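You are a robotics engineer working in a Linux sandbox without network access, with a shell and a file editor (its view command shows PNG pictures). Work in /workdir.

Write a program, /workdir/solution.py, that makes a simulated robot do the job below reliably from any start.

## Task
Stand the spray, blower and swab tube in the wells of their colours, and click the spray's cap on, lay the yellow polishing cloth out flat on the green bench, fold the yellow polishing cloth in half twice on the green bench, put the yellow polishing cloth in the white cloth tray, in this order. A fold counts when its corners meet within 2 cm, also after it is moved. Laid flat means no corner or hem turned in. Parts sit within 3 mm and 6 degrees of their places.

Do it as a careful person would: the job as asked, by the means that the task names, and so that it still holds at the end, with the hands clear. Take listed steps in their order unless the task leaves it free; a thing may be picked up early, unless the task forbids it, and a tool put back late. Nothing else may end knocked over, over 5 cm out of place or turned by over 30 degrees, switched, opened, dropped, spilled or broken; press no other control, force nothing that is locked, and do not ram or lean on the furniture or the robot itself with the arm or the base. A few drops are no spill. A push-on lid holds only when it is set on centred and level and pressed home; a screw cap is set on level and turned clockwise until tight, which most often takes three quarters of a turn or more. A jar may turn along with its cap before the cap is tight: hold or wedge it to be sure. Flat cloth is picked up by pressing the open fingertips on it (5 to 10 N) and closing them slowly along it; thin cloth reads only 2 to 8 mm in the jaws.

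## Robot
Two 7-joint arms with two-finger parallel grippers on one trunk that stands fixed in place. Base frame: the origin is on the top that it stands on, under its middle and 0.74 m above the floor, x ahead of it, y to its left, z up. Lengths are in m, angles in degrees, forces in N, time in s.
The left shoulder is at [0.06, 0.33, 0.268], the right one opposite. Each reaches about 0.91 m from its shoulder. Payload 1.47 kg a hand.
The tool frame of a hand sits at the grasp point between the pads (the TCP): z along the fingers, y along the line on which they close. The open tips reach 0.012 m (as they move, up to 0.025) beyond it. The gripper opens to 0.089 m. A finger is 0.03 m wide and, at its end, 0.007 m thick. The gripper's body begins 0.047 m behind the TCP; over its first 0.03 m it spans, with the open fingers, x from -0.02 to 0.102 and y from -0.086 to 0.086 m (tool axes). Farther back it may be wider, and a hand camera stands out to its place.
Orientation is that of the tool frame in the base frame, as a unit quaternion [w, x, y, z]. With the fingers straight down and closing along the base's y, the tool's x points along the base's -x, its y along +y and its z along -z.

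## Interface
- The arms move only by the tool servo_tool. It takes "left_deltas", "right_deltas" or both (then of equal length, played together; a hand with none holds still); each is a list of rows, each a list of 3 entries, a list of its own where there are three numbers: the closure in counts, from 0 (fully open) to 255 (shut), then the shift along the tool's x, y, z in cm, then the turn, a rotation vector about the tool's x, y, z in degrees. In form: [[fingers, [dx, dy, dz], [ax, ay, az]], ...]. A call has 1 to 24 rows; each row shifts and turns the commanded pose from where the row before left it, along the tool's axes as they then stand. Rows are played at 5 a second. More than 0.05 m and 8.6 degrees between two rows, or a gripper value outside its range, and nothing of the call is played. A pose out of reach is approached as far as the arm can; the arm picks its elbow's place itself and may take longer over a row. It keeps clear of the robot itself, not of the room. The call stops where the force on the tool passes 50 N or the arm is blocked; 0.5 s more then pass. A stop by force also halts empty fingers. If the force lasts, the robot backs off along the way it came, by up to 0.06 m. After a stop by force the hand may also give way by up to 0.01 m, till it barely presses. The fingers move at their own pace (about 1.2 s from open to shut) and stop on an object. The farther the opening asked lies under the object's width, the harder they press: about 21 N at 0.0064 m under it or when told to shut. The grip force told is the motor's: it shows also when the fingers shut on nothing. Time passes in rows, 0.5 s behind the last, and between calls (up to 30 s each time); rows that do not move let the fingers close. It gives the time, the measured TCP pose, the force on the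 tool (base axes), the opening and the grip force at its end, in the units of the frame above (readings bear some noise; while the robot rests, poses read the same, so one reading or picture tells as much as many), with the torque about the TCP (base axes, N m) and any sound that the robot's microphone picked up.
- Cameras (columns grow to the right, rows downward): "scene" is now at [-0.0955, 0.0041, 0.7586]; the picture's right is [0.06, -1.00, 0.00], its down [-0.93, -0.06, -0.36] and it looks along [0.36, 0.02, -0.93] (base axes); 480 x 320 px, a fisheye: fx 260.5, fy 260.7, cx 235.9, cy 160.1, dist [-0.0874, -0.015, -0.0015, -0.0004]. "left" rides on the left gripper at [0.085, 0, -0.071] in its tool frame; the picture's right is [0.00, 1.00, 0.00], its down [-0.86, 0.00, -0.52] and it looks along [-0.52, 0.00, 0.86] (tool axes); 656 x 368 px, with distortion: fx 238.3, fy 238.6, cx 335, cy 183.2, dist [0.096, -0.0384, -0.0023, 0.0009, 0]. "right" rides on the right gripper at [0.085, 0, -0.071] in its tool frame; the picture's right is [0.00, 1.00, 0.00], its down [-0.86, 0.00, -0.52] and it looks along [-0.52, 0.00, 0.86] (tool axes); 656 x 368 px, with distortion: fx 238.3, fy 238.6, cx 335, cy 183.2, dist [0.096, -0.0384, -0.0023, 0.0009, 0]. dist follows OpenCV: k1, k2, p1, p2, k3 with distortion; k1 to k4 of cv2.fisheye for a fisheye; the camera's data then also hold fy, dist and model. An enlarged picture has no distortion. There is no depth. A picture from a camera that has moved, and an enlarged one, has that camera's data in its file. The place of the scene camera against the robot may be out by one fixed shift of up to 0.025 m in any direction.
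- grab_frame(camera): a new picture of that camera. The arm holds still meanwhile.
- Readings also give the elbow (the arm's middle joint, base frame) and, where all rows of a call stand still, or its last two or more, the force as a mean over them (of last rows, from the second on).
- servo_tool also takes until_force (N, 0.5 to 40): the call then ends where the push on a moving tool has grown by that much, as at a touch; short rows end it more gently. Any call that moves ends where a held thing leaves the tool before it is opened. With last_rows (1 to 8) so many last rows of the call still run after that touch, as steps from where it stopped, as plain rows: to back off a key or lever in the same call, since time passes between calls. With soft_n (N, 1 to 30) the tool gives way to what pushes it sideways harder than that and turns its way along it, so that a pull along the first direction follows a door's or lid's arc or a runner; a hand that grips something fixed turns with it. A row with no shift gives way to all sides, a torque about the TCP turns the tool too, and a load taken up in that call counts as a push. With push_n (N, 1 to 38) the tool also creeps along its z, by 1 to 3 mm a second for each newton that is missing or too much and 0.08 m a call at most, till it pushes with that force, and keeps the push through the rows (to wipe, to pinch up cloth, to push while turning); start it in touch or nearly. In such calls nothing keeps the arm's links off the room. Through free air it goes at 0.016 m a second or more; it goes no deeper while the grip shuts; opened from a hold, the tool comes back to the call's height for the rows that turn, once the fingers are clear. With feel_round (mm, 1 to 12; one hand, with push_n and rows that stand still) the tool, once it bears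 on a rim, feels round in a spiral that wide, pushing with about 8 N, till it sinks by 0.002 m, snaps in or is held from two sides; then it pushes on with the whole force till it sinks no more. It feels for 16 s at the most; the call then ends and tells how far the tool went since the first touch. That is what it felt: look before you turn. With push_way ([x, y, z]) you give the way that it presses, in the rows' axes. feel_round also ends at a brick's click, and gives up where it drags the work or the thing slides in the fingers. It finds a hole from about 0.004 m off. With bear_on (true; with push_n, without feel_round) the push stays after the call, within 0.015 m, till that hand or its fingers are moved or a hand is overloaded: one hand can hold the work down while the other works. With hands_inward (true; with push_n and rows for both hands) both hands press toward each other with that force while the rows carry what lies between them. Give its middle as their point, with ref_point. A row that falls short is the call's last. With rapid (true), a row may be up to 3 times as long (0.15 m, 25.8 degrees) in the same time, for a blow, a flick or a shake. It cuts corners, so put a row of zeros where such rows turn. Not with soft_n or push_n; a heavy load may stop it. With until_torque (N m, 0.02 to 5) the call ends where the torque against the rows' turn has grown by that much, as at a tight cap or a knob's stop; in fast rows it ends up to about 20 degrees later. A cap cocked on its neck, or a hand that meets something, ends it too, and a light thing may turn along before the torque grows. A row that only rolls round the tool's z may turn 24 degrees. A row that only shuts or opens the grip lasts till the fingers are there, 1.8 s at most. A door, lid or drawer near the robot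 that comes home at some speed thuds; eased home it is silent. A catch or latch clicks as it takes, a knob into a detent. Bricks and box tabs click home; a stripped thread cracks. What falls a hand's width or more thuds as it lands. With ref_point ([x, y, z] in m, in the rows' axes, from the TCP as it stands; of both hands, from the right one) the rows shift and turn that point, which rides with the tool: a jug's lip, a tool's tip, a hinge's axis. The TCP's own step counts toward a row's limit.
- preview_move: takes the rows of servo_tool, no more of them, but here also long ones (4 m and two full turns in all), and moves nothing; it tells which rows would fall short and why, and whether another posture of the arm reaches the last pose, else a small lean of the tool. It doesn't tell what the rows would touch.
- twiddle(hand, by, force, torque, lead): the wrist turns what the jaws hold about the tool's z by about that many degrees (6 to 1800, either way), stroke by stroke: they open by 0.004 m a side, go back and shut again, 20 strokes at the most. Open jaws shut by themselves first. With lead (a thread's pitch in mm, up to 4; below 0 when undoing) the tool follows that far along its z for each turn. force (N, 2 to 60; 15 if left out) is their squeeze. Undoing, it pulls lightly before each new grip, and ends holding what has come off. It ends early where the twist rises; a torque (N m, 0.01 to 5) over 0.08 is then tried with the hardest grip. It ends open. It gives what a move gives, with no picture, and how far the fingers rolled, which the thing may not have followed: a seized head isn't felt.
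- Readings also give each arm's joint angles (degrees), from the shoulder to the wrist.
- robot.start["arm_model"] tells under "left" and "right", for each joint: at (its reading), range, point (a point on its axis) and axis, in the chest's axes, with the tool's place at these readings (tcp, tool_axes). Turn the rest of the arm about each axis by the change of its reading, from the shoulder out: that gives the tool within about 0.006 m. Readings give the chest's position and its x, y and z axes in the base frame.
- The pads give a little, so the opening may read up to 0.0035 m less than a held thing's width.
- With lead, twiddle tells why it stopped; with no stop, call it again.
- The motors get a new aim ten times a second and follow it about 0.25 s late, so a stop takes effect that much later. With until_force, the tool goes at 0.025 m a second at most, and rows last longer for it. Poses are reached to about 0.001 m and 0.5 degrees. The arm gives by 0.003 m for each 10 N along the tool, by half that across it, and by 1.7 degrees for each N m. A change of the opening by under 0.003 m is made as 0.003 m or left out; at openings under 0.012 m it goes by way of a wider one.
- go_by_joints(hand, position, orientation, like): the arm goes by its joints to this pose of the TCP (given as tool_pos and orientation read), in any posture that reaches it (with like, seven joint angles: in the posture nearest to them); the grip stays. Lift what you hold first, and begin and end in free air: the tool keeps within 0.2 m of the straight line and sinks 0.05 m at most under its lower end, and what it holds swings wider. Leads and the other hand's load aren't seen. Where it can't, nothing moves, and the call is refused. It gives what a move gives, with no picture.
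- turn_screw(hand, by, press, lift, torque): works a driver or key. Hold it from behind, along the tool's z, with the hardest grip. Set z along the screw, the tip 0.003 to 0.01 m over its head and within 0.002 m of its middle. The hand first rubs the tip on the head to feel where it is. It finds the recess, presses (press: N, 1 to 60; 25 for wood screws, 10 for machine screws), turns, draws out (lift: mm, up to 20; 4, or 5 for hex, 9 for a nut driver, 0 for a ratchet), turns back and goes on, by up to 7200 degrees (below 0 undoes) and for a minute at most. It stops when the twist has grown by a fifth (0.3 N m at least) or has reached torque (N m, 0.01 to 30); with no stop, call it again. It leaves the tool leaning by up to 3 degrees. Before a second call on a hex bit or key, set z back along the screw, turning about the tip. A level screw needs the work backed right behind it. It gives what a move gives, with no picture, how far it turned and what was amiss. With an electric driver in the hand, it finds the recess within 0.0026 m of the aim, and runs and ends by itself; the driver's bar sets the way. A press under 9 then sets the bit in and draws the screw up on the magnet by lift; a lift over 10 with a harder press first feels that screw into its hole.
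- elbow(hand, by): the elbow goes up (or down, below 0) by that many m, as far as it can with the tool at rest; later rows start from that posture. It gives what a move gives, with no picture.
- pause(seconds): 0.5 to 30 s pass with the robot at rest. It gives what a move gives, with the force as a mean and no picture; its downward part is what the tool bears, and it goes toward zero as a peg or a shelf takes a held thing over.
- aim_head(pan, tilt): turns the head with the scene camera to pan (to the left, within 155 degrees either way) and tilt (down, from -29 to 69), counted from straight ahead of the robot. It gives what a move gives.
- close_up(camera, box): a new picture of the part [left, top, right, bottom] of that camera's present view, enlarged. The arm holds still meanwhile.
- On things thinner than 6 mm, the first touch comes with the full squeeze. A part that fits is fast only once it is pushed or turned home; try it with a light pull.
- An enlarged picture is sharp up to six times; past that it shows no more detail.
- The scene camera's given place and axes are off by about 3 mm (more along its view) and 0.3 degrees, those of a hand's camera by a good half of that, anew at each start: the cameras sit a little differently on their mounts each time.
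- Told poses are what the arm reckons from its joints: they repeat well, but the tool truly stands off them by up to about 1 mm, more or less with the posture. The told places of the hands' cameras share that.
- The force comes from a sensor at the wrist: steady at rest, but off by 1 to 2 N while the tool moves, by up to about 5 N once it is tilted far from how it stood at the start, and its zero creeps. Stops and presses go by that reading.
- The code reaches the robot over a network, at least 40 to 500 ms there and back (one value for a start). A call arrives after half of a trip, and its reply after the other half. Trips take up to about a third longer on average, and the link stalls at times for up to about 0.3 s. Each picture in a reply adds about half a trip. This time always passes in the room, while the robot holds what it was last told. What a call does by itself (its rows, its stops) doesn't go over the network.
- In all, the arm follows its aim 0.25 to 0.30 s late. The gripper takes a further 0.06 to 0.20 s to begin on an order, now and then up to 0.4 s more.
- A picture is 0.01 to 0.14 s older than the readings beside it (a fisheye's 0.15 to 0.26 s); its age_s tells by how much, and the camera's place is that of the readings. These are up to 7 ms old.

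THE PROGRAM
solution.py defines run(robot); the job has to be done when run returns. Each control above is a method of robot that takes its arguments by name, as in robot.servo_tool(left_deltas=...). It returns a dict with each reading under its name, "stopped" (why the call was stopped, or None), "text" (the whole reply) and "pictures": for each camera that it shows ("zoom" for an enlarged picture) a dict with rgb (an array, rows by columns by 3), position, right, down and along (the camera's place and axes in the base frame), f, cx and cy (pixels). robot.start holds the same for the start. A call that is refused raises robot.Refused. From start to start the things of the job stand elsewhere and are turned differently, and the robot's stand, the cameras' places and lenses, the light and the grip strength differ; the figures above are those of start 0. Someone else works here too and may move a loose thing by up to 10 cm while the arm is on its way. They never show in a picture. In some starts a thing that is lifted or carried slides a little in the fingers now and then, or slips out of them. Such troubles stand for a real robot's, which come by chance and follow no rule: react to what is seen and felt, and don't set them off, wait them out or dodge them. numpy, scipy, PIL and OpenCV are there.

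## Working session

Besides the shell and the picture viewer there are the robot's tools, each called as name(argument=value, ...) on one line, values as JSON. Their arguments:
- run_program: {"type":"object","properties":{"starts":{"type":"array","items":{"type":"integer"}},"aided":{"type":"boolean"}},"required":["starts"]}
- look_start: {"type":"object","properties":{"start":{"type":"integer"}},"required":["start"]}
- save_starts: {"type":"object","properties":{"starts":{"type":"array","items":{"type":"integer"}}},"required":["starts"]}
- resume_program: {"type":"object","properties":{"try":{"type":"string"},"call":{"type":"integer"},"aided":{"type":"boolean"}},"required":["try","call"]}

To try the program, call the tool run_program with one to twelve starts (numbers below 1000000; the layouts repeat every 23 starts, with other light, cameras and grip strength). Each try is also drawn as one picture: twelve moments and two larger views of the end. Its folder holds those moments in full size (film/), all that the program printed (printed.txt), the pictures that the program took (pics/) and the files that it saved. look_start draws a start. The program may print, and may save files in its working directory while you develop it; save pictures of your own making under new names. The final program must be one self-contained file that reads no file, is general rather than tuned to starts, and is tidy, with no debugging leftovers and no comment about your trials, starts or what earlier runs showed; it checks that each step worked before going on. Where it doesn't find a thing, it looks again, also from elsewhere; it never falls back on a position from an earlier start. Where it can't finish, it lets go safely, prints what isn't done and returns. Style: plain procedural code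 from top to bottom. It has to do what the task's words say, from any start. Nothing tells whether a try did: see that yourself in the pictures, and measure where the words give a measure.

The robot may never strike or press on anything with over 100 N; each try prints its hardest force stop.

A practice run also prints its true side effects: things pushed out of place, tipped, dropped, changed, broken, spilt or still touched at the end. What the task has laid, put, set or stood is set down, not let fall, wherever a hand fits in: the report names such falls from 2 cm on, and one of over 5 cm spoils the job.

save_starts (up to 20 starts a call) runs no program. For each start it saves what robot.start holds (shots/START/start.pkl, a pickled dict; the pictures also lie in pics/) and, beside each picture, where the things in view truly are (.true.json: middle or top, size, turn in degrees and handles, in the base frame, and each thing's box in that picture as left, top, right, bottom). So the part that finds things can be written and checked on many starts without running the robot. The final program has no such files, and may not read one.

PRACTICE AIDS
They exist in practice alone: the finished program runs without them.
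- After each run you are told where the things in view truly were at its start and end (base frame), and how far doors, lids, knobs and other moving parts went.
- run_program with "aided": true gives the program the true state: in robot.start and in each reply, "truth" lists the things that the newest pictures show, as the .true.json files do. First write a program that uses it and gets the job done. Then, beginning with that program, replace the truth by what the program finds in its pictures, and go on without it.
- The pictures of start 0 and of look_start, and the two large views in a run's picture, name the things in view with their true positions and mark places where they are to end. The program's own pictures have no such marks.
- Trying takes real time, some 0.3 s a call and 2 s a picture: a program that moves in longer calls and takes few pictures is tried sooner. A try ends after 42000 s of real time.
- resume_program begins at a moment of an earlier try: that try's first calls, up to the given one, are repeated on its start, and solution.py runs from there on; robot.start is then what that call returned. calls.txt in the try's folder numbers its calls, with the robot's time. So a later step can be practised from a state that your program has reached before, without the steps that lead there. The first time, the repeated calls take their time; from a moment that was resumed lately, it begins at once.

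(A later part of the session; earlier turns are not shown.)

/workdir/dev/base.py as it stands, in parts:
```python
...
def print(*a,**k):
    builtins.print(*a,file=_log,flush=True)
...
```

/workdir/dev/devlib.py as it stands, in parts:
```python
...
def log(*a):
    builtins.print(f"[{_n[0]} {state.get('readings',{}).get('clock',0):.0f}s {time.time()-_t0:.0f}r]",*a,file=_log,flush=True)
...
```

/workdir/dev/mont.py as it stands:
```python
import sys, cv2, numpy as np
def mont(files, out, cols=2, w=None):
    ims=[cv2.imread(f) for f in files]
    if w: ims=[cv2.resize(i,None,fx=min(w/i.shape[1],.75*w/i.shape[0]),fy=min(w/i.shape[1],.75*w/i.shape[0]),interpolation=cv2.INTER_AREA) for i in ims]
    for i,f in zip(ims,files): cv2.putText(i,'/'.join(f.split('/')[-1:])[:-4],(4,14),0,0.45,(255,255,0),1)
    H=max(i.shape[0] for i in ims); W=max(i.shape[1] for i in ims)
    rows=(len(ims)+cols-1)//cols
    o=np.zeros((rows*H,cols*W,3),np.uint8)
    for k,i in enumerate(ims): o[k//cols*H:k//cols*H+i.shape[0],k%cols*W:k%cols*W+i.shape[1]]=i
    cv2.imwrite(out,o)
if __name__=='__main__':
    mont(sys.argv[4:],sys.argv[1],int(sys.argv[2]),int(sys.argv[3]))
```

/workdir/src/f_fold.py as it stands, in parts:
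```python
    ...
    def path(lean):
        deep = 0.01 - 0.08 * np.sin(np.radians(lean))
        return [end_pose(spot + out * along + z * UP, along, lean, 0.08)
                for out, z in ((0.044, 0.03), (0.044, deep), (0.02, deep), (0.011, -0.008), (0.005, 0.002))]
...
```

```bash
cd /workdir; cat dev/hooks.py dev/clothlog.py dev/devlib.py dev/build.sh dev/sum.sh dev/cl.sh dev/last.sh dev/e37.py
```

```text
def K():
    TRUTH.pop('yellow polishing cloth',None); command('grab_frame',camera='scene'); c=cloth_truth()
    return np.array(c['own_corners']) if c else np.zeros((4,3))
def mm(v): return (np.asarray(v)*1000).round().astype(int).tolist()
def gaps(tag):
    k=K(); log(tag,mm(k),'gaps',mm(norm(k-np.roll(k,-1,0))),mm(norm(k[:2]-k[2:])),'tips',[mm(tips_of(h)) for h in HANDS if tips_of(h)[2]<.06]); return k
def after(name,f):
    g=globals()[name]
    def w(*a,**k):
        r=g(*a,**k); f(r,*a); return r
    globals()[name]=w
def before(name,f):
    g=globals()[name]
    def w(*a,**k):
        f(*a); return g(*a,**k)
    globals()[name]=w
PHASE=['items']
def phase(n): return lambda *a:(PHASE.__setitem__(0,n),log('==',n))
def _cn(r,pic,guess,*a):
    c=cloth_truth()
    if c and r is not None:
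        k=np.array(c['own_corners']); i=np.argsort(norm(k-r))[:2]; log('corner',mm((r-guess)[:2]),'truth-found',[mm(k[j]-r) for j in i if norm(k[j]-r)<.04])
    else: log('corner',r,guess)
after('corner_near',_cn)
after('pinch',lambda r,h,*a:log('pinch',h,reading(h,'width')))
after('stretch',lambda r,*a:log('stretch',round(2*(r+OFF_CORNER)+.015,3)))
after('clamp_end',lambda r,*a:(log('clamp',r,reading('left','width')),gaps('clamped')))
after('slide',lambda r,c,d,i:gaps(f'slid {mm(d)}'))
def _shape(r,p):
    c=cloth_truth(); log('shape',mm(r[1]),mm(r[2]),'open',c and c['lies_open'],mm(r[0][:,:2]))
after('shape_of',_shape)
after('put_home',lambda r,n:log('home',n,true_place(n)))
after('attempt',lambda r,*a:r and log('TROUBLE',r))
import sys; before('set_down',lambda *a:log('set_down',a,sys.exc_info()[1]))
before('spread_cloth',phase('spread')); before('fold_lengthwise',phase('fold1')); before('fold_crosswise',phase('fold2')); before('stow_cloth',phase('stow'))
after('spread_cloth',lambda r:gaps('FLAT')); after('fold_lengthwise',lambda *a:gaps('FOLD1')); after('fold_crosswise',lambda *a:gaps('FOLD2')); after('stow_cloth',lambda *a:gaps('END'))
before('let_go',lambda *a:PHASE[0]=='fold1' and gaps('held'))
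trace('transfer')
def _corners(r,layers):
    if layers==2 and PHASE[0]=='fold1':
        for k in (0,1):
            p=close_up('left',[r[k]+[a*.035,b*.035+.015,0] for a in(-1,1) for b in(-1,1)],2)
            LAST.setdefault('corners',[]).append(dict(pic={a:v for a,v in p.items() if a not in('colour','blurred','smooth','light')},truth=cloth_truth(),corners=r,k=k))
        pickle.dump(LAST['corners'],open('corners.pkl','wb'))
after('look_at_folded',_corners)
def watch(x=None):
    x=free_area()[1] if x is None else x
    state['opening']['right']=OPEN; swing('right',(vec(x-.01,-.16,.24),downward(-90,-35))); move({'right':(vec(x,-.07,.075),downward(-90,-48))}); photograph('right')
def side(name,point=None,r=.035):
    t=tips_of('left') if point is None else point
    snap(name,close_up('right',[t+[a*r,0,b*r*.5+.005] for a in(-1,1) for b in(-1,1)],0))
VIEWS=[]; LAST={}
def top_view(p,pts=None,tag=''):
    x,y=np.mgrid[.65:.05:-.002,.46:-.34:-.002]
    im=np.ascontiguousarray(sample(np.float32(p['rgb']),project(p,np.stack([x,y,0*x+.003],-1))).astype(np.uint8)[...,::-1])
    c=cloth_truth()
    if c:
        for i,k in enumerate(c['own_corners']): cv2.circle(im,UV(k),2,(255,0,0),-1); cv2.putText(im,f"{i}" + (f"^{k[2]*1000:.0f}" if k[2]>0.008 else ''),UV(k),0,.4,(255,0,0),1)
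        tag+=f" open {c['lies_open']}"
    if pts is not None:
        for t in find_tips(pts): cv2.putText(im,f"{t['worth']*9.4:.0f}",tuple(np.add(UV(t['point']),(-8,12))),0,.35,(0,0,255),1)
    cv2.putText(im,tag,(2,12),0,.45,(255,255,255),1)
    VIEWS.append(im); save_views()
def UV(q): return (int((.46-q[1])*500),int((.65-q[0])*500))
def save_views():
    v=VIEWS+[0*VIEWS[0]]*(-len(VIEWS)%5)
    cv2.imwrite('views.png',np.vstack([np.hstack(v[i:i+5]) for i in range(0,len(v),5)]))
_outline=cloth_outline
def cloth_outline(p,*a,**k):
    pts=_outline(p,*a,**k)
    if p['f']<300 and PHASE[0]!='stow': return pts
    top_view(p,pts,str(_n[0]))
    LAST.setdefault('shots',[]).append(dict(pic={k:v for k,v in p.items() if k not in('colour','blurred','smooth','light')},truth=cloth_truth(),pts=pts,call=_n[0]))
    pickle.dump(dict(shots=LAST['shots'],state={k:v for k,v in state.items() if k not in('robot','readings')}),open('out.pkl','wb'))
    return pts
_pinch=pinch
def pinch(h,q,out,*a,**k):
    if VIEWS: cv2.line(VIEWS[-1],UV(q),UV(q+out*.036),(0,0,0) if h=='left' else (255,0,255),2); save_views()
    return _pinch(h,q,out,*a,**k)
def reboot(robot,run):
    boot(robot); o=pickle.load(open(f'/workdir/runs/{run}/out.pkl','rb'))['state']
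    for k in ('mount','bench_colour','things','wells','tray','bench','done'): state[k]=o[k]
def snap(name,p): cv2.imwrite(name+'.png',p['rgb'][...,::-1])
def rows(hand,items,**o):
    """items: (width, base-frame shift)"""
    R=pose_of(hand)[1]; state['opening'][hand]=items[-1][0]
    return command('servo_tool',**{hand+'_deltas':[[int(round(255*(1-w/OPEN))),(100*np.asarray(d,float)@R).tolist(),[0,0,0]] for w,d in items]},**o)
def tipcam(hand,name):
    p=pose_of(hand); t=p[0]+p[1][:,2]*0.02; snap(name,close_up(hand,[t+p[1][:,1]*.07,t-p[1][:,1]*.07,t+[0,0,.02]],4))
def peek(hand,point,name,r=0.06):
    point=np.asarray(point,float); snap(name,close_up(hand,[point+[a*r,b*r,0] for a in(-1,1) for b in(-1,1)],2))
def over(hand,point,yaw,z=0.12):
    return leaning(hand,at_height(point,z),yaw)
def wrench(hand,tag):
    R=pose_of(hand)[1]; log(tag,hand,'z',round(pose_of(hand)[0][2],4),'F',np.round(reading(hand,'wrist_force')@R,1),'T',np.round(reading(hand,'torque')@R,3),'w',reading(hand,'width'),'tilt',np.degrees(R[2,:2]).round(2))
def press(hand,n,force,w=None):
    w=state['opening'][hand] if w is None else w
    return rows(hand,[(w,[0,0,0])]*n,push_n=force,bear_on=True)
def sceneshot(name,pts,r=0.03):
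    s=command('grab_frame',camera='scene')['pictures']['scene']
    A=np.array([s['right'],s['down'],s['along']]); q=(np.asarray(pts,float)-s['position'])@A.T
    px=cv2.fisheye.distortPoints((q[:,:2]/q[:,2:])[None],np.array([[s['f'],0,s['cx']],[0,s['fy'],s['cy']],[0,0,1]]),np.array(s['dist'],float))[0]
    m=(px.min(0)+px.max(0))/2; h=max(np.ptp(px[:,0])/3,np.ptp(px[:,1])/2)/2+6; m=np.clip(m,[3*h,2*h],[480-3*h,320-2*h])
    snap(name,command('close_up',camera='scene',box=[int(v) for v in (m[0]-3*h,m[1]-2*h,m[0]+3*h,m[1]+2*h)])['pictures']['zoom'])
def both(hands,widths,force,still=3):
    d={h+'_deltas':[[int(round(255*(1-state['opening'][h]/OPEN))),[0,0,0],[0,0,0]]]*still+[[int(round(255*(1-w/OPEN))),[0,0,0],[0,0,0]] for w in widths] for h in hands}
    for h in hands: state['opening'][h]=widths[-1]
    return command('servo_tool',**d,push_n=force)
def topshot(name,pts,hand='left'):
    c=np.mean(pts,0); look_from(hand,(vec(min(c[0]+.1,.56),c[1],0.3),downward(0,10)))
    snap(name,close_up(hand,pts,25))
def tip_pose(tips,yaw,tilt=0):
    R=downward(yaw,tilt); return np.asarray(tips,float)-FINGER_REACH*R[:,2]+UP*0.015*abs(np.sin(np.radians(tilt))),R
def shot(n,hands=HANDS):
    k=gaps(n); sceneshot(n,list(k)+[pose_of(h)[0] for h in hands])
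def rel(path,ws): return [[int(round(255*(1-w/OPEN))),(100*a[1].T@(b[0]-a[0])).tolist(),Rotation.from_matrix(a[1].T@b[1]).as_rotvec(degrees=True).tolist()] for w,a,b in zip(ws[1:],path,path[1:])]
def send(hand,path,ws,**o):
    state['opening'][hand]=ws[-1]; return command('servo_tool',**{hand+'_deltas':rel(path,ws)},**o)


# ======== dev only
import builtins, pickle, time
np.set_printoptions(precision=4,suppress=True,linewidth=170)
_log=open('log.txt','w'); _t0=time.time(); _n=[0]; TRUTH={}
def log(*a):
    builtins.print(f"[{_n[0]} {state.get('readings',{}).get('clock',0):.0f}s {time.time()-_t0:.0f}r]",*a,file=_log,flush=True)
def note_truth(r):
    for t in r.get('truth') or []:
        if 'centre' in t: TRUTH[t['name']]=t
        elif t['name']=='green bench': TRUTH['bench']=t
_command=command
def command(name,**kw):
    r=_command(name,**kw); _n[0]+=1; note_truth(r)
    for h in HANDS:
        if h+'_elbow' in r and name not in('grab_frame','close_up') and r[h+'_elbow'][0]<-0.06: log('ELBOW',h,r[h+'_elbow'],r[h+'_joint angles'],r[h+'_tool_pos'])
    if r.get('stopped'): log('STOP',name,r['stopped'][:110].replace('the force on the tool changed by as much as was asked','touch').split(';')[0])
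    return r
def boot(robot):
    state.update(robot=robot,pose={},mount={},bench_colour={},things={},done=[],wells=None,tray=None,bench=False,heard="",doubts=[]); note_truth(robot.start)
    if 'left_tool_pos' not in robot.start: command('pause',seconds=0.5)
    else: take_readings(robot.start)
    state['opening']={h:(0 if reading(h,'width')<0.01 else min(OPEN,reading(h,'width'))) for h in HANDS}
def show(tag,h):
    log(tag,h,reading(h,'tool_pos'),'F',reading(h,'wrist_force'),'w',reading(h,'width'),reading(h,'finger_force'),'J',reading(h,'joint angles'))
def cloth_truth(): return TRUTH.get('yellow polishing cloth')
def cinfo(tag):
    c=cloth_truth()
    if not c: return None
    k=np.array(c['own_corners']); log(tag,'open',c['lies_open'],'top',c['top_z'],k.tolist(),'sides',norm(k-np.roll(k,-1,0)).round(3)); return k
NAMES={'spray':'cleaner spray','blower':'dust blower','swab tube':'swab tube','cap':'spray cap'}
def short(v):
    if isinstance(v,dict): return '{..}' if 'goal_yaw' not in v else short(tuple(v[k] for k in ('hand','yaw','tilt','goal_yaw')))+('' if v.get('home',1) else short(v['goal']))
    if isinstance(v,np.ndarray): return str(v.round(4).tolist()) if v.size<=4 else '[]'
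    if isinstance(v,(tuple,list)): return '('+','.join(short(x) for x in v[:5])+')'
    if isinstance(v,(float,np.floating)): return f'{v:.4g}'
    return str(v)
def trace(*names):
    for n in names:
        def wrapper(*a,_f=globals()[n],_n=n,**k):
            r=_f(*a,**k); log(_n,short(a),'->',short(r)); return r
        globals()[n]=wrapper
def true_place(name):
    t=TRUTH.get(NAMES[name]); return None if t is None else (t['centre'],t['tilt'])
def variant():
    """next line of dev/queue.txt"""
    import fcntl
    with open('/workdir/dev/queue.txt','r+') as f:
        fcntl.flock(f,fcntl.LOCK_EX); L=f.read().strip().split('\n'); f.seek(0); f.truncate(); f.write('\n'.join(L[1:]))
    log('VARIANT',L[0]); return eval(L[0])
cd /workdir; cat src/*.py dev/devlib.py "$@" > solution.py; python3 -m py_compile solution.py
# usage: sum.sh runprefix   (very compact summary of full runs)
cd /workdir; for d in runs/$1_*; do echo "== $d $(tail -1 $d/log.txt | cut -d']' -f1) printed: $(cat $d/printed.txt | tr '\n' ' ' | cut -c1-200)"; python3 - $d <<'P'
import sys,re
out=[]
for l in open(sys.argv[1]+'/log.txt'):
    m=re.match(r'\[(\d+) \S+ \S+\] (.*)',l)
    if not m: continue
    n,t=m.groups(); t=t.replace(', ',',')
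    if t.startswith('shape'):
        q=re.match(r'shape (\[.*?\]) (\d+) open (\S+)',t); o=q[3]
        out.append(f"{n}:{o}" + (f"/{q[2]}" if o!='None' and (float(o)>.85) else ''))
    elif re.match('FLAT|FOLD|END',t):
        g=re.search(r'gaps (\[.*?\]) (\[.*?\])',t); out.append(f"\n {n} {t.split()[0]} {g[1]}{g[2]}")
    elif re.match('TROUBLE|set_down',t): out.append(f"\n {n} {t[:110]}")
    elif t.startswith('transfer') and 'False' in t: out.append(f"{n}:fail-{t[10:15]}")
    elif t.startswith('STOP') and 'touch' not in t: out.append(f"\n {n} {t[:100]}")
    elif t.startswith('pinch') and float(t.split()[-1])<.0007: out.append(f"{n}:miss")
print(' '+' '.join(out))
P
done
# usage: cl.sh rundir [pattern to drop]  (compact cloth log)
grep -v -E "STOP servo_tool touch|transfer|\] home |${2:-XXXX}" $1/log.txt | sed -E 's/ [0-9]+s [0-9]+r\]/]/; s/, /,/g' | cut -c1-190
# usage: last.sh cols width files...   (log + montage of the newest run folder; width = of the whole montage)
cd /workdir; d=$(ls -d runs/* | tail -1); echo $d; sh dev/cl.sh $d; cd $d; c=$1; w=$2; shift; shift
[ -n "$c" ] && python3 ../../dev/mont.py /tmp/m.png $c $((w/c)) $(eval ls $@)
def run(robot):
    global OVERHANG
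    OVERHANG,layers=variant()
    reboot(robot,'069_start10'); PHASE[0]='fold2'
    corners=look_at_folded(2); state["edge"]=bench_edge(photograph("left"), corners[1][1])
    short = OVERHANG - far_end(corners)[2]
    if short>.003: slide(corners,short+.001,.012); corners=look_at_folded(2)
    end, along, overhang = far_end(corners); spot = end - overhang * along; lean=25; log('overhang',overhang)
    deep = 0.01 - 0.08 * np.sin(np.radians(lean))
    path=[end_pose(spot + out * along + z * UP, along, lean, 0.08) for out, z in ((0.044, 0.03), (0.044, deep), (0.02, deep), (0.011, -0.008), (0.005, 0.002))]
    hover_over({"left": path[0]}); state["opening"]["left"] = 0.08; watch()
    move({"left": path[0]}); move({"left": path[1]}, step=0.012)
    for k in (2,3,4): move({"left": path[k]}, step=0.005); side(f's{k}',spot)
    for k,widths in enumerate((np.linspace(.08,.03,11),np.linspace(.025,.02,2),np.linspace(.016,.012,2),[0]*4)):
        play({"left": [end_pose(spot + 0.005 * along + (0.005 - width / 27) * UP, along, lean, width) for width in widths]},widths); side(f's{k+5}',spot); log(reading('left','width'),reading('left','finger_force'))
    gaps('k'); draw(end_route(spot, along, ((-0.02, 0.06, 15),))); side('s9'); side('s9b',r=.07)
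```

```bash
cd /workdir; cat src/c_bench.py
```

```text
# ---------------------------------------------------------------- the things on the bench

# Each thing is round: its coloured bands and its bulk are lists of (height, radius). The middle of the pads
# takes it at "grip" (height, thickness) where it stands, else at "waist". A thing's place is a pair (foot, axis).
THINGS = {
    "spray": dict(colour="pale", radius=0.017, height=0.11, grip=(0.068, 0.0335), waist=(0.062, 0.0335), bands=[
        ("blue", [(0, 0.0168), (0.0145, 0.0168)]), ("blue", [(0.0563, 0.0173), (0.079, 0.0168), (0.086, 0.008)])],
        bulk=[(0.086, 0.017), (0.116, 0.0135)], mark=("navy", 0.064)),
    "blower": dict(colour="red", radius=0.023, height=0.125, grip=(0.081, 0.014), waist=(0.03, 0.046), bands=[
        ("red", [(0, 0.023), (0.0432, 0.023), (0.075, 0.007)]), ("dark", [(0.077, 0.0073), (0.124, 0.002)])],
        bulk=[(0.055, 0.023), (0.075, 0.016), (0.125, 0.007)], mark=("red", 0.01)),
    "swab tube": dict(colour="green", radius=0.0145, height=0.09, grip=(0.07, 0.029), waist=(0.055, 0.028), bands=[
        ("green", [(0, 0.0138), (0.0325, 0.0138)]), ("green", [(0.07, 0.0138), (0.08, 0.0145), (0.09, 0.0145)])],
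        bulk=[(0.09, 0.015)], mark=("green", 0.026)),
    "cap": dict(colour="navy", radius=0.0135, height=0.03, grip=(0.024, 0.0266), waist=(0.024, 0.0266), bands=[
        ("navy", [(0, 0.0133), (0.0285, 0.0133)])],
        bulk=[(0.03, 0.0135)], mark=("navy", 0.015))}
WELL_OF = {"spray": "blue", "blower": "red", "swab tube": "green"}
WELL_RADIUS = {"green": 0.0187, "red": 0.0278, "blue": 0.0217}
WELL_FLOOR, WELL_RIM = 0.005, 0.0335
TRAY_HALF, TRAY_FLOOR, TRAY_RIM = vec(0.12, 0.10, 0), 0.004, 0.025
CIRCLE = np.array([heading(angle)[:2] for angle in range(0, 360, 12)])


def round_parts(bands, foot, axis=UP):
    a = unit(cross(axis, [0.3, 0.5, 0.01]))
    ring = CIRCLE @ [a, cross(axis, a)]
    return [(colour, np.vstack([foot + height * axis + radius * ring for height, radius in profile]))
            for colour, profile in bands]


def thing_parts(name, foot, axis=UP):
    return round_parts(THINGS[name]["bands"], foot, axis)


def well_parts(colour, middle):
    radius = WELL_RADIUS[colour]
    return round_parts([(colour, [(WELL_FLOOR, radius), (WELL_RIM, radius)])], at_height(middle, 0))


def tray_parts(x, y, yaw):
    corners = vec(*itertools.product((-1, 1), (-1, 1), (0,))) * TRAY_HALF @ turn(UP, yaw).T + [x, y, 0]
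    return [("white", np.vstack([corners + 0.002 * UP, corners + TRAY_RIM * UP]))]


def in_work_area(point):
    return WALL_X < point[0] < 0.75 and abs(point[1]) < 0.6


def find_wells(picture):
    """The middles of the rack's wells by colour, or None: three rings in a close row."""
    rings = {colour: [] for colour in WELL_RADIUS}
    for colour, found in rings.items():
        for pixel in blobs(picture, colour):
            guess = point_under(picture, pixel, 0.02)
            if in_work_area(guess):
                found.append(fit(picture, lambda v: well_parts(colour, v), guess[:2], [0.008] * 2))
    for trio in sorted(itertools.product(*rings.values()), key=lambda trio: -sum(score for score, _ in trio)):
        gaps = sorted(norm(a[1] - b[1]) for a, b in itertools.combinations(trio, 2))
        if min(score for score, _ in trio) > 0.5 and gaps[1] < 0.075 and gaps[0] + gaps[1] - gaps[2] < 0.003:
            return {colour: at_height(middle, WELL_FLOOR) for colour, (_, middle) in zip(rings, trio)}
    return None


def find_tray(picture):
    """The tray's (x, y, yaw), or None."""
    fits = [fit(picture, lambda v: tray_parts(*v), [*guess[:2], yaw], [0.02, 0.02, 8])
            for guess in (point_under(picture, pixel, 0.015) for pixel in blobs(picture, "white", 3000))
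            if in_work_area(guess) for yaw in (0, 45, 90, 135)]
    score, place = max(fits, key=lambda found: found[0], default=(0, None))
    return place if score > 0.55 and in_view(picture, tray_parts(*place)[0][1]).all() else None


def without_others(picture, name):
    """A picture without the wells and the other things whose colour could be taken for this one's."""
    parts = [part for colour, middle in state["wells"].items() for part in well_parts(colour, middle)]
    if name == "cap" and "spray" in state["things"]:
        parts += thing_parts("spray", *state["things"]["spray"])
    return blank(picture, parts)


def floor_at(point):
    """The height of what a loose thing rests on there."""
    x, y, yaw = state["tray"]
    if any(norm((point - middle)[:2]) < 0.03 for middle in state["wells"].values()):
        return WELL_FLOOR
    inside = np.all(np.abs((point - [x, y, 0]) @ turn(UP, yaw))[:2] < TRAY_HALF[:2])
    return TRAY_FLOOR if inside else 0.0


def fit_standing(picture, name, guess, reach=0.008):
    z = floor_at(guess)
    score, found = fit(picture, lambda v: thing_parts(name, at_height(v, z)), guess[:2], [reach] * 2)
    return score, (at_height(found, z), UP)


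def fit_lying(picture, name, middle, yaw, reach=0.008):
    thing = THINGS[name]

    def place(v):
        centre = at_height(v, floor_at(middle) + thing["radius"])
        return centre - heading(v[2]) * thing["height"] / 2, heading(v[2])
    score, found = fit(picture, lambda v: thing_parts(name, *place(v)), [*middle[:2], yaw], [reach, reach, 15])
    (foot, axis), (colour, height) = place(found), thing["mark"]
    mark = foot + height * axis + thing["radius"] * unit(cross(cross(axis, picture["position"] - foot), axis))
    return score * (0.7 + 0.3 * sample(picture["colour"][colour], project(picture, [[mark]]))[0, 0]), (foot, axis)


def find_thing(picture, name):
    """The score and the place of a loose thing's best match in a picture, standing or lying."""
    thing, picture = THINGS[name], without_others(picture, name)
    spots = [(pixel, (profile[0][0] + profile[-1][0]) / 2)
             for pixel in blobs(picture, thing["colour"]) for _, profile in thing["bands"]]
    guesses = [point_under(picture, pixel, height) for pixel, height in spots]
    fits = [fit_standing(picture, name, guess) for guess in guesses if in_work_area(guess)]
    best = max(fits, key=lambda found: found[0], default=(0, None))
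    if best[0] < 0.6:
        guesses = [(point_under(picture, pixel, thing["radius"]) + heading(yaw) * (thing["height"] / 2 - height), yaw)
                   for pixel, height in spots for yaw in range(0, 360, 20)]
        guesses = [(middle, yaw) for middle, yaw in guesses if in_work_area(middle)]
        guesses.sort(key=lambda guess: -contrast(picture, thing_parts(
            name, guess[0] - heading(guess[1]) * thing["height"] / 2, heading(guess[1])), 4))
        fits = [fit_lying(picture, name, *guess) for guess in guesses[:4]]
        foot, axis = max(fits, key=lambda found: found[0], default=(0, (np.zeros(3), UP)))[1]
        fits += [fit_lying(picture, name, foot + share * thing["height"] * axis, yaw_of(-axis)) for share in (0.3, 0.5)]
        best = max([best] + [(score - 0.08, place) for score, place in fits], key=lambda found: found[0])
    return best


def spot_things(picture):
    """Notes the place of each loose thing that a picture shows, and returns their names."""
    seen = []
    for name in THINGS:
        if name not in state["done"]:
            score, place = find_thing(picture, name)
            if score > 0.3:
                state["things"][name] = place
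                seen.append(name)
    return seen


def lookouts():
    return [("right", (vec(0.40, -0.27, 0.33), downward(90, 20))), ("right", (vec(0.38, -0.20, 0.26), downward(0, -10))),
            ("right", (vec(0.52, -0.36, 0.28), downward(-5, 5))), ("right", (vec(0.29, -0.14, 0.26), downward(50, -12))),
            ("right", (vec(0.30, -0.52, 0.26), downward(-50, -15))), ("right", (vec(0.45, -0.02, 0.33), downward(20, 15))),
            ("left", (vec(0.42, 0.20, 0.36), downward(0, 15))), ("left", (vec(0.29, 0.14, 0.26), downward(-50, -12)))]


def parking(hand):
    return vec(0.36, 0.52 * SIDE[hand], 0.27), downward(30 * SIDE[hand], -5)


def raise_elbows(hands):
    """Brings up elbows that have drifted aside, lest they swing back to the wall."""
    for hand in hands:
        if abs(reading(hand, "joint angles")[2]) > 12:
            command("elbow", hand=hand, by=0.1)


def rise(hand):
    """Takes a hand up to travel height."""
    pose = pose_of(hand)
    if pose[0][2] < TRAVEL_Z - 0.01:
        raise_elbows([hand])
        glide(*({hand: step} for step in approach(hand, pose)[2::-1]))


def send_alone(hand, pose):
    """Takes an empty hand to a pose in free air, with the other hand out of its way."""
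    other = HANDS[hand == "left"]
    if pose_of(other)[0][1] * SIDE[other] < 0.4:
        rise(other)
        swing(other, parking(other))
    rise(hand)
    swing(hand, pose)


def look_from(hand, pose):
    """Takes a picture from a pose, and notes where it shows the bench's top."""
    state["opening"][hand] = OPEN
    send_alone(hand, pose)
    if reading(hand, "width") < OPEN - 0.003:
        set_opening([hand], OPEN)
    if hand not in state["mount"]:
        calibrate_camera(hand)
    picture = photograph(hand)
    state["bench"] = state["bench"] | (sample(picture["colour"]["bench"], project(picture, bench_grid(0.005))) > 0.5)
    return picture


def survey_bench():
    """Looks from one place after another until the rack, the tray and the loose things are found."""
    pictures = []
    for lookout in lookouts():
        pictures.append(look_from(*lookout))
        state["wells"] = state["wells"] or find_wells(pictures[-1])
        if state["tray"] is None:
            state["tray"] = find_tray(pictures[-1])
        while pictures and state["wells"] and state["tray"] is not None:
            spot_things(pictures.pop(0))
        if len(state["things"]) == len(THINGS):
            break
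    if pictures:
        raise Trouble("the rack or the tray was not found")
    bearing = yaw_of(state["wells"]["red"] - shoulder("right"))
    over = at_height(state["wells"]["red"], TRAVEL_Z) + 0.1 * heading(bearing), downward(bearing, -15)
    picture = look_from("right", unfolded("right", over))
    rings = [points for colour, middle in state["wells"].items() for _, points in well_parts(colour, middle)]
    state["wells"] = find_wells(close_up("right", rings, 20)) or find_wells(picture) or state["wells"]


def search_for(name):
    for lookout in lookouts():
        if name in spot_things(look_from(*lookout)):
            return
    raise Trouble(f"the {name} was not found")


def bench_posts(but=None):
    """Upright cylinders (x, y, radius, top) that cover what stands on the bench."""
    posts = robot_posts() + [(*middle[:2], WELL_RADIUS[colour], WELL_RIM) for colour, middle in state["wells"].items()]
    x, y, yaw = state["tray"]
    rim = [TRAY_HALF * [a, b, 0] for a in np.linspace(-1, 1, 21) for b in np.linspace(-1, 1, 17)
           if 1 in (abs(a), abs(b))]
    posts += [(*(turn(UP, yaw) @ point + [x, y, 0])[:2], 0.003, TRAY_RIM) for point in rim]
    for name, (foot, axis) in state["things"].items():
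        thing = THINGS[name]
        if name != but and axis[2] > 0.5:
            posts += [(*foot[:2], radius, foot[2] + top) for top, radius in thing["bulk"]]
        elif name != but:
            posts += [(*(foot + share * thing["height"] * axis)[:2], thing["radius"], foot[2] + thing["radius"])
                      for share in (0.1, 0.3, 0.5, 0.7, 0.9)]
    return np.array(posts)
```

```bash
cd /workdir; cat src/d_items.py; diff dev/src_069/f_fold.py src/f_fold.py
```

```text
# ---------------------------------------------------------------- standing things in the rack

PAD = 0.01             # from the TCP to the middle of the pads
CAP_SEAT = 0.086       # the height of the cap's foot on the spray
HOVER = 0.035          # how high a carried thing passes over its goal


def clearance(hand, poses, width, posts, load=()):
    """The least gap on the way through poses, below 0 where it is out of easy reach.

    load is a list of spheres (x, y, z, radius) in the tool frame."""
    least, before = 1.0, None
    way = [between(a, b, share) for a, b in zip(poses, poses[1:])
           for share in np.arange(0, 1, 1 / (1 + int(max(norm(b[0] - a[0]) / 0.025, turn_between(a, b) / 12))))]
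    for pose in poses[-1:] + way[::-1]:
        easy = posture(hand, pose)
        if easy is None or least <= 0 or (before is not None and np.abs(easy[0] - before).max() > 45):
            return -1.0
        spheres = hand_spheres(pose, width)
        carried = [(*(pose[0] + pose[1] @ sphere[:3]), sphere[3]) for sphere in load]
        least = min(least, gap_to_posts(np.vstack([spheres, *carried]), posts),
                    (spheres[:, 2] - spheres[:, 3] + 0.015 * (spheres[:, 3] < 0.01)).min(),
                    gap_to_posts(vec([*easy[2], 0.055]), robot_posts()))
        before = easy[0]
    return least


def grip_of(name, place):
    return THINGS[name]["grip" if place[1][2] > 0.5 else "waist"]


def yaws_for(place):
    """The hand's yaws that suit a standing or a lying thing."""
    return range(-180, 180, 15) if abs(place[1][2]) > 0.5 else [yaw_of(place[1]), yaw_of(-place[1])]


def grip_pose(name, place, yaw, tilt):
    axes = downward(yaw, tilt)
    pads = place[0] + grip_of(name, place)[0] * place[1]
    if name == "blower" and place[1][2] > 0.5:
        return pads - FINGER_REACH * axes[:, 2], axes  # the tips alone bear on its tapering nozzle
    lowest = 0.0165 * np.cos(np.radians(tilt)) + 0.015 * abs(np.sin(np.radians(tilt)))
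    pads[2] = max(pads[2], floor_at(pads) + lowest + 0.002)
    return pads - PAD * axes[:, 2], axes


def in_tool(pose, place):
    return (place[0] - pose[0]) @ pose[1], place[1] @ pose[1]


def set_pose(held, place, yaw):
    """The hand's pose that puts a held thing (its place in the tool frame) in a place."""
    tilt = np.arctan2(held[1][0], -held[1][2]) - np.arctan2(place[1] @ heading(yaw), place[1][2])
    axes = downward(yaw, np.degrees(tilt))
    return place[0] - axes @ held[0], axes


def load_spheres(name, held):
    thing = THINGS[name]
    heights = np.arange(0.008, thing["height"], 0.012)
    radii = [next(radius for top, radius in thing["bulk"] if top >= height) for height in heights]
    return [(*(held[0] + max(height, 0.7 * radius) * held[1]), radius) for height, radius in zip(heights, radii)]


def home_of(name):
    if name == "cap":
        return state["things"]["spray"][0] + CAP_SEAT * UP, UP
    return state["wells"][WELL_OF[name]], UP


def spare_spots(posts):
    """Free spots on the bench, the handiest first."""
    room = cv2.distanceTransform(np.uint8(state["bench"]), cv2.DIST_L2, 5) * 0.005
    spots = bench_grid(0.005)[::6, ::6][room[::6, ::6] > 0.04]
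    gaps = [min(gap_to_posts(vec([*spot, 0]), posts), 0.09) for spot in spots]
    order = np.argsort([abs(norm((spot - shoulder("right"))[:2]) - 0.48) + 0.2 * abs(spot[1] + 0.25) - 4 * gap
                        for spot, gap in zip(spots, gaps)])
    return [spots[k] for k in order if gaps[k] > 0.04]


def carry_route(hand, name, grip, goal, held, width, posts):
    """The lowest clear way from a grip to a pose just over the goal's rim, or None."""
    foot = goal[0] + goal[1] @ held[0]
    rim = WELL_FLOOR + THINGS["spray"]["height"] if foot[2] > CAP_SEAT else WELL_RIM
    over = shifted(goal, max(rim + HOVER - foot[2], HOVER) * UP)
    lifted = shifted(grip, 0.03 * UP)
    for lift, radius in itertools.product((0.0, 0.025, 0.05, 0.09, 0.12), (0.25, 0.3, 0.36)):
        z = goal[0][2] - foot[2] + WELL_RIM + HOVER + lift
        first, last = raised(lifted, z), raised(over, z)
        middle = raised(between(first, last, 0.5), last[0][2] - 0.03)
        route = [lifted, unfolded(hand, first, radius - 0.03), unfolded(hand, middle, radius),
                 unfolded(hand, last, min(radius, 0.27)), over]
        if clearance(hand, route[1:], width, posts, load_spheres(name, held)) > 0.008 \
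                and clearance(hand, route[:2], width, posts, load_spheres(name, held)) > 0.003:
            return route
    return None


def plan_transfer(hand, name, goals, slack):
    """The easiest way to take a thing to one of some places, or None. The jaws open by slack more than it needs."""
    place, posts = state["things"][name], bench_posts(but=name)
    width = grip_of(name, place)[1]
    choices = []

    def cost(pose, opening):
        gap = clearance(hand, approach(hand, pose), opening, posts)
        if gap < 0.003:
            return np.inf
        joints = posture(hand, pose)[0]
        return max(0.02 - gap, 0) / 0.008 + (joints[4] / 60) ** 2 + (joints[6] / 130) ** 2 + ramp(joints[3], 160, 177)

    for tilt in (0, -10, -20, -30, -40, -48, 12) if place[1][2] > 0.5 else (0, -20, -30, -36, 30, 45, 55, 62):
        puts, pairs = {}, []
        for yaw in yaws_for(place):
            grip = grip_pose(name, place, yaw, tilt)
            held, first = in_tool(grip, place), cost(grip, width + slack)
            kind = tuple(np.round(held[1], 2))
            if first < np.inf and kind not in puts:
                puts[kind] = [(cost(set_pose(held, goal, to), width + 0.014), goal, to)
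                              for goal in goals for to in yaws_for(goal)]
            pairs += [(abs(tilt) / 25 + first + second + abs(wrap(yaw - to)) / 180, yaw, tilt, goal, to)
                      for second, goal, to in puts.get(kind, []) if first + second < np.inf]
        choices += sorted(pairs, key=lambda pair: pair[0])[:12]
    for _, yaw, tilt, goal, to in sorted(choices, key=lambda choice: choice[0]):
        grip = grip_pose(name, place, yaw, tilt)
        held = in_tool(grip, place)
        if carry_route(hand, name, grip, set_pose(held, goal, to), held, width, posts):
            return dict(hand=hand, yaw=yaw, tilt=tilt, goal=goal, goal_yaw=to, opening=width + slack)
    return None


def handy_lies(name, spots, posts):
    """Ways to lay a thing on these spots, such that a slanted grip can then stand it up."""
    thing, places = THINGS[name], []
    for spot, aside in itertools.product(spots, (0, -25, 25)):
        yaw = yaw_of(spot - shoulder("right")) + aside
        place = spot + heading(yaw) * thing["height"] / 2 + thing["radius"] * UP, -heading(yaw)
        if clearance("right", approach("right", grip_pose(name, place, yaw, 55)), 0.075, posts) > 0.006:
            places.append(place)
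    return places[:18:3]


def choose_transfer(name):
    """Plans the way home for a thing; failing that, to stand it on a spare spot or to lay it there more handily."""
    standing, posts = state["things"][name][1][2] > 0.5, bench_posts(but=name)
    spots = spare_spots(posts)
    upright = [(spot, UP) for spot in spots[:24:4]]
    aims = ([home_of(name)], upright) if standing else (upright, handy_lies(name, spots[:40], posts))
    for hand, slack, goals in itertools.product(HANDS[::-1], (0.026, 0.01), aims):
        plan = plan_transfer(hand, name, goals, slack)
        if plan:
            return dict(plan, home=standing and goals is not upright)
    raise Trouble(f"there is no room to grip the {name}")


def thing_points(name, place):
    return np.vstack([points for _, points in thing_parts(name, *place)])


def refine_place(hand, name, place):
    """A thing's place as an enlarged picture shows it, or None if it is not there."""
    picture = without_others(close_up(hand, thing_points(name, place)), name)
    if abs(place[1][2]) > 0.5:
        score, found = fit_standing(picture, name, place[0], 0.003)
    else:
        score, found = fit_lying(picture, name, place[0] + place[1] * THINGS[name]["height"] / 2, yaw_of(place[1]), 0.003)
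    return found if score > 0.3 and norm(found[0] - place[0]) < 0.008 else None


def pick_up(name, plan):
    """Grips a thing, looking at it again on the way. Returns the grip's pose, or None if the thing is not as planned."""
    hand, place = plan["hand"], state["things"][name]
    width = grip_of(name, place)[1]
    way = approach(hand, grip_pose(name, place, plan["yaw"], plan["tilt"]))
    send_alone(hand, way[0])
    if hand not in state["mount"]:
        look_from(hand, way[0])
    state["opening"][hand] = plan["opening"]
    for pose in way[:2]:
        move({hand: pose})
        if name not in spot_things(photograph(hand)) and pose is way[1]:
            del state["things"][name]
            return None
        now = state["things"][name]
        if (norm(now[0] - place[0]) > 0.012 or now[1] @ place[1] < 0.98
                or clearance(hand, way, plan["opening"], bench_posts(but=name)) < 0):
            return None
    place = refine_place(hand, name, now)
    if place is None:
        return None
    yaw = min(yaws_for(place), key=lambda yaw: abs(wrap(yaw - plan["yaw"])))
    state["things"][name], way = place, approach(hand, grip_pose(name, place, yaw, plan["tilt"]))
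    move({hand: way[2]}, step=0.02)
    if glide({hand: way[3]}, step=0.005, until_force=5):
        return None
    set_opening([hand], 0)
    return way[3] if abs(reading(hand, "width") - width) < 0.007 else None


def press_down(hand, force, **options):
    play({hand: [pose_of(hand)] * 6}, push_n=force, push_way=(-UP @ pose_of(hand)[1]).tolist(), **options)


def lower_to(hand, pose):
    """Lowers the held thing till it touches. Returns how far over the pose that was."""
    if not glide({hand: shifted(pose, 0.006 * UP)}, step=0.005, until_force=4):
        glide({hand: shifted(pose, -0.004 * UP)}, step=0.0015, until_force=4)
    return pose_of(hand)[0][2] - pose[0][2]


def carry(hand, route):
    """Takes the held thing through a route. Returns whether that went well."""
    return not (glide({hand: route[0]}, step=0.015) or glide(*({hand: pose} for pose in route[1:]), step=0.025))


def insert(hand, goal, feel):
    """Lowers the held thing into its well, feeling for the way in if told to. Returns whether it went in."""
    short = lower_to(hand, goal)
    if short > 0.024 and feel:
        press_down(hand, 8, feel_round=6)
    elif 0.006 < short < 0.024:
        lower_to(hand, goal)
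    return pose_of(hand)[0][2] - goal[0][2] < 0.02


def set_cap_on(hand, goal, feel):
    """Sets the held cap on the spray, and presses as hard as the grip allows. Returns whether it went on."""
    spray = state["things"]["spray"]
    score, found = fit_standing(close_up(hand, thing_points("spray", spray)), "spray", spray[0], 0.002)
    if score > 0.2 and norm(found[0] - spray[0]) < 0.004:
        goal, state["things"]["spray"] = shifted(goal, found[0] - spray[0]), found
    move({hand: raised(goal, pose_of(hand)[0][2])})
    state["heard"] = ""
    if lower_to(hand, goal) > 0.019 and feel:
        press_down(hand, 8, feel_round=4)
    for force in (10, 20):
        if not state["heard"] and pose_of(hand)[0][2] - goal[0][2] < 0.019:
            press_down(hand, force, bear_on=True)
    return pose_of(hand)[0][2] - goal[0][2] < 0.009 or bool(state["heard"])


def click_cap(hand):
    """Presses on the cap with shut fingertips, unless it has clicked already."""
    axes = pose_of(hand)[1]
    tip = vec(-0.014 * np.clip(10 * axes[2, 0], -1, 1), 0, FINGER_REACH)
    for _ in range(2):
        if not state["heard"]:
            touch = home_of("cap")[0] + THINGS["cap"]["height"] * UP - axes @ tip, axes
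            set_opening([hand], 0)
            move({hand: shifted(touch, 0.02 * UP)}, step=0.02)
            lower_to(hand, touch)
            for force in (24, 38, 38):
                if not state["heard"]:
                    press_down(hand, force, bear_on=True)
            move({hand: approach(hand, touch)[1]}, step=0.02)
    if not state["heard"]:
        state["doubts"].append("the cap was pressed on, but no click was heard")


def transfer(name, plan, feel):
    """Takes a thing to the place of a plan, else back to where it was. Returns whether it got there."""
    hand, grip = plan["hand"], pick_up(name, plan)
    place, route = state["things"].get(name), None
    if grip:
        held, width = in_tool(grip, place), grip_of(name, place)[1]
        goal = set_pose(held, plan["goal"], plan["goal_yaw"])
        route = carry_route(hand, name, grip, goal, held, width, bench_posts(but=name))
    if route is None:
        set_opening([hand], max(reading(hand, "width") + 0.014, state["opening"][hand], 0.04))
        return False
    there = carry(hand, route)
    if there and plan["home"]:
        there = (set_cap_on if name == "cap" else insert)(hand, goal, feel)
    elif there:
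        lower_to(hand, goal)
    if reading(hand, "width") < 0.002:
        del state["things"][name]
        return False
    if not there:
        here = pose_of(hand)[0]
        done = min(range(len(route)), key=lambda k: norm(route[k][0] - here))
        if carry(hand, [shifted(pose, 0.01 * UP) for pose in route[done::-1]]):
            lower_to(hand, grip)
    set_opening([hand], width + 0.014)
    state["things"][name] = plan["goal"] if there else place
    return there


def is_home(hand, name):
    """Whether a thing's upper band is seen where it is when the thing stands in its place."""
    home = home_of(name)
    picture = close_up(hand, thing_points(name, home), 25)
    score, found = fit(picture, lambda v: thing_parts(name, home[0] + [*v, 0])[-1:], [0, 0], [0.002] * 2)
    return score > 0.28 and norm(found) < 0.008


def put_home(name):
    for attempt in range(10):
        if name not in state["things"]:
            command("pause", seconds=2)
            search_for(name)
        plan = choose_transfer(name)
        hand = plan["hand"]
        if transfer(name, plan, feel=attempt % 3 == 2):
            move(*({hand: pose} for pose in approach(hand, pose_of(hand))[2:0:-1]))
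            if plan["home"] and is_home(hand, name):
                if name == "cap":
                    click_cap(hand)
                state["done"].append(name)
                return
            if plan["home"] or name not in spot_things(photograph(hand)):
                del state["things"][name]
    raise Trouble(f"the {name} could not be put in its place")
75c75
< OVERHANG = 0.018       # how far the strip is slid over the bench's edge, to be taken by its faces
---
> OVERHANG = 0.023       # how far the strip is slid over the bench's edge, to be taken by its faces
140c140
<                 for out, z in ((0.04, 0.03), (0.04, deep), (0.014, deep), (0.006, -0.008), (0.004, 0.002))]
---
>                 for out, z in ((0.044, 0.03), (0.044, deep), (0.02, deep), (0.011, -0.008), (0.005, 0.002))]
147,148c147,148
<     widths = np.r_[np.linspace(0.08, 0.012, 9), [0] * 4]
<     play({"left": [end_pose(spot + 0.004 * along + (0.005 - width / 27) * UP, along, lean, width) for width in widths]},
---
>     widths = np.r_[np.linspace(0.08, 0.012, 16), [0] * 4]
>     play({"left": [end_pose(spot + 0.005 * along + (0.005 - width / 27) * UP, along, lean, width) for width in widths]},
149a150,152
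>     for _ in range(5):
>         if reading("left", "width") > (layers + 3) * THICKNESS:
>             command("pause", seconds=1)
161c164
<         if abs(short) > 0.005:
---
>         if abs(short) > 0.004:
```

```bash
cd /workdir; for d in runs/063_* runs/065_* runs/067_* runs/069_* runs/07*; do python3 - $d <<'P'
import sys,re,os
d=sys.argv[1]
if not os.path.exists(d+'/log.txt'): sys.exit()
L=open(d+'/log.txt').read().split('\n')
prev=None
for i,l in enumerate(L):
    if '] slid' in l or 'FOLD' in l: prev=l
    if '] clamp ' in l:
        k=eval(re.search(r'(\[\[.*?\]\])',prev)[1]) if prev else None
        k2=eval(re.search(r'(\[\[.*?\]\])',L[i+1])[1]) if 'clamped' in L[i+1] else None
        tip=re.search(r'tips (.*)',L[i+1])
        f=lambda k:[(p[0],p[2]) for p in sorted(k,key=lambda p:p[1]) if p[0]>500] if k else None
        print(d[5:],l.split()[0][1:],l.split('] ')[1],'before',f(k),'after',f(k2),tip and tip[1])
P
done
```

```text
065_start1 19 clamp True 0.0029 before [(619, 6), (619, 11)] after [(623, 9), (616, 19)] [[614, 114, 5]]
065_start1 67 clamp True 0.0056 before [(615, 9), (615, 2), (613, 1), (618, 16)] after [(624, 19), (625, 14), (624, 8), (617, 29)] [[615, 107, 8]]
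067_start18 299 clamp True 0.0032 before [(625, -6), (621, 8)] after [(629, 19), (621, 24)] [[615, 122, 7]]
067_start18 334 clamp True 0.0065 before [(627, 2), (623, -5), (622, -3), (620, 12)] after [(629, 24), (633, 10), (623, 28), (632, 12)] [[614, 106, 8]]
067_start2 331 clamp True 0.0029 before [(620, 1), (622, 2)] after [(622, 12), (621, 9)] [[614, 117, 5]]
067_start2 366 clamp True 0.006 before [(626, 5), (628, 2), (626, -2), (627, 4)] after [(630, 20), (631, 16), (632, 9), (630, 17)] [[614, 126, 7]]
067_start4 699 clamp True 0.003 before [(619, 3), (624, 1)] after [(622, 13), (624, 12)] [[614, 126, 5]]
067_start4 734 clamp True 0.0056 before [(626, 6), (628, 5), (622, -1), (625, 2)] after [(631, 21), (632, 18), (630, 8), (630, 14)] [[615, 119, 8]]
067_start9 467 clamp True 0.003 before [(571, -2), (555, 3)] after [(572, 12), (560, 4)] [[564, 55, 6]]
067_start9 502 clamp True 0.0063 before [(571, -7), (575, 2), (575, -5), (562, 6)] after [(579, 16), (581, 5), (581, 15), (569, 19)] [[564, 41, 7]]
069_start0 331 clamp True 0.0036 before [(620, 1), (623, 2)] after [(625, 12), (628, 17)] [[612, 110, 7]]
069_start0 366 clamp True 0.0061 before [(627, 12), (624, 11), (628, 10), (621, 6)] after [(626, 26), (627, 33), (631, 25), (625, 17)] [[612, 107, 8]]
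069_start1 266 clamp True 0.0024 before [(622, 4), (621, -4)] after [(623, 12), (626, 3)] [[613, 126, 5]]
069_start1 301 clamp True 0.0141 before [(625, 7), (625, -3), (625, -4), (626, -6)] after [(626, 29), (636, 12), (636, 12), (637, 9)] [[614, 127, 7]]
069_start10 260 clamp True 0.0029 before [(624, -2), (618, 1)] after [(631, -19), (630, -16)] [[615, 112, 5]]
069_start10 517 clamp True 0.0036 before [(619, 5), (616, 11)] after [(614, 18), (621, 12)] [[614, 114, 5]]
069_start10 552 clamp True 0.0132 before [(625, -4), (628, 11), (628, -4), (627, 7)] after [(637, 23), (635, 19), (634, 12), (639, 16)] [[615, 120, 6]]
069_start10 747 clamp True 0.0089 before [(618, 5), (622, 7)] after [(625, 16), (632, 19)] [[615, 108, 5]]
069_start3 263 clamp True 0.0032 before [(619, 7), (621, 8)] after [(620, 20), (621, 16)] [[614, 113, 6]]
069_start3 298 clamp True 0.0058 before [(622, 9), (624, -2), (626, 13), (628, -2)] after [(622, 24), (620, 33), (631, 11), (631, 22)] [[613, 106, 8]]
069_start5 322 clamp True 0.0023 before [(623, -5), (622, 2)] after [(626, 13), (625, 15)] [[615, 115, 6]]
069_start5 357 clamp True 0.0068 before [(623, -8), (626, -4), (627, 7), (626, -6)] after [(630, 23), (633, 8), (630, 31), (634, 14)] [[614, 90, 8]]
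069_start6 182 clamp True 0.0029 before [(622, -1), (622, 5)] after [(624, 9), (622, 15)] [[615, 116, 6]]
069_start6 217 clamp True 0.0061 before [(624, 3), (623, -1), (626, 0), (624, 9)] after [(629, 22), (631, 13), (625, 29), (633, 17)] [[615, 101, 7]]
069_start7 355 clamp True 0.0027 before [(563, 3), (573, -8)] after [(567, 13), (578, 11)] [[565, 61, 5]]
069_start7 390 clamp True 0.0057 before [(576, 10), (575, -1), (580, -1), (574, -4)] after [(580, 28), (585, 25), (581, 18), (585, 9)] [[565, 65, 8]]
069_start8 279 clamp True 0.0044 before [(620, 2), (616, 9)] after [(621, 13), (618, 13)] [[613, 97, 5]]
069_start8 314 clamp True 0.006 before [(625, 4), (623, 8), (623, 0), (624, 11)] after [(626, 20), (627, 20), (619, 31), (631, 10)] [[614, 93, 9]]
071_start10 14 clamp True 0.0036 before None after [(621, -14), (622, -12)] [[615, 113, 7]]
072_start8 75 clamp True 0.0108 before [(623, -1), (626, -4)] after [(629, 19), (635, -1)] [[616, 113, 5]]
073_start8 69 clamp True 0.0032 before [(620, 0), (627, -2)] after [(631, 20), (634, 14)] [[615, 115, 5]]
073_start8 109 clamp True 0.0148 before [(625, -2), (633, -3), (623, -6), (634, -2)] after [(634, 7), (640, 11), (634, -7), (644, 14)] [[616, 104, 7]]
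074_start8 69 clamp True 0.0036 before [(625, -1), (625, 6)] after [(637, 27), (635, 11)] [[616, 106, 6]]
074_start8 104 clamp True 0.0048 before [(621, 1), (626, 5), (638, 9), (616, 4)] after [(632, 43), (631, -2), (631, 14), (616, 7)] [[616, 86, 7]]
075_start10 22 clamp True 0.0043 before [(629, -5), (623, -1)] after [(634, 17), (633, 13)] [[616, 112, 7]]Traceback (most recent call last):
  File "<stdin>", line 9, in <module>
TypeError: 'NoneType' object is not subscriptable
```

```bash
cd /workdir; ls runs/076*; d=$(ls -d runs/076* | head -1); cat $d/log.txt | tail -12; python3 dev/mont.py /tmp/m.png 3 420 $d/s2.png $d/s3.png $d/s4.png $d/s5.png $d/s6.png $d/s7.png
```

```text
calls.txt
film
film.png
log.txt
out.pkl
pics
printed.txt
s2.png
s3.png
s4.png
s5.png
s6.png
s7.png
s8.png
s9.png
s9b.png
solution.py
views.png
[0 0s 0r] VARIANT .023,2
[4 477s 5r] shape [375, 147, 376, 144] 5 open 0.51 [[249, 71], [623, 47], [631, 193], [256, 214]]
[11 488s 36r] slid 9 [[623, 50, -1], [628, 47, -4], [255, 75, 1], [266, 74, 6]] gaps [7, 374, 12, 358] [369, 363] tips [[594, 183, 41]]
[15 493s 42r] shape [374, 147, 373, 143] 8 open 0.51 [[255, 74], [628, 45], [636, 192], [264, 217]]
[15 493s 42r] overhang 0.02066383399298008
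[29 514s 87r] 0.03 0.0
[31 515s 93r] 0.0199 0.0
[33 516s 99r] 0.0132 11.1
[35 518s 109r] 0.012 27.0
[36 518s 111r] k [[631, 49, 11], [636, 52, 10], [261, 76, 1], [272, 75, 5]] gaps [6, 376, 12, 360] [371, 365] tips [[616, 111, 5], [610, -52, 60]]
```

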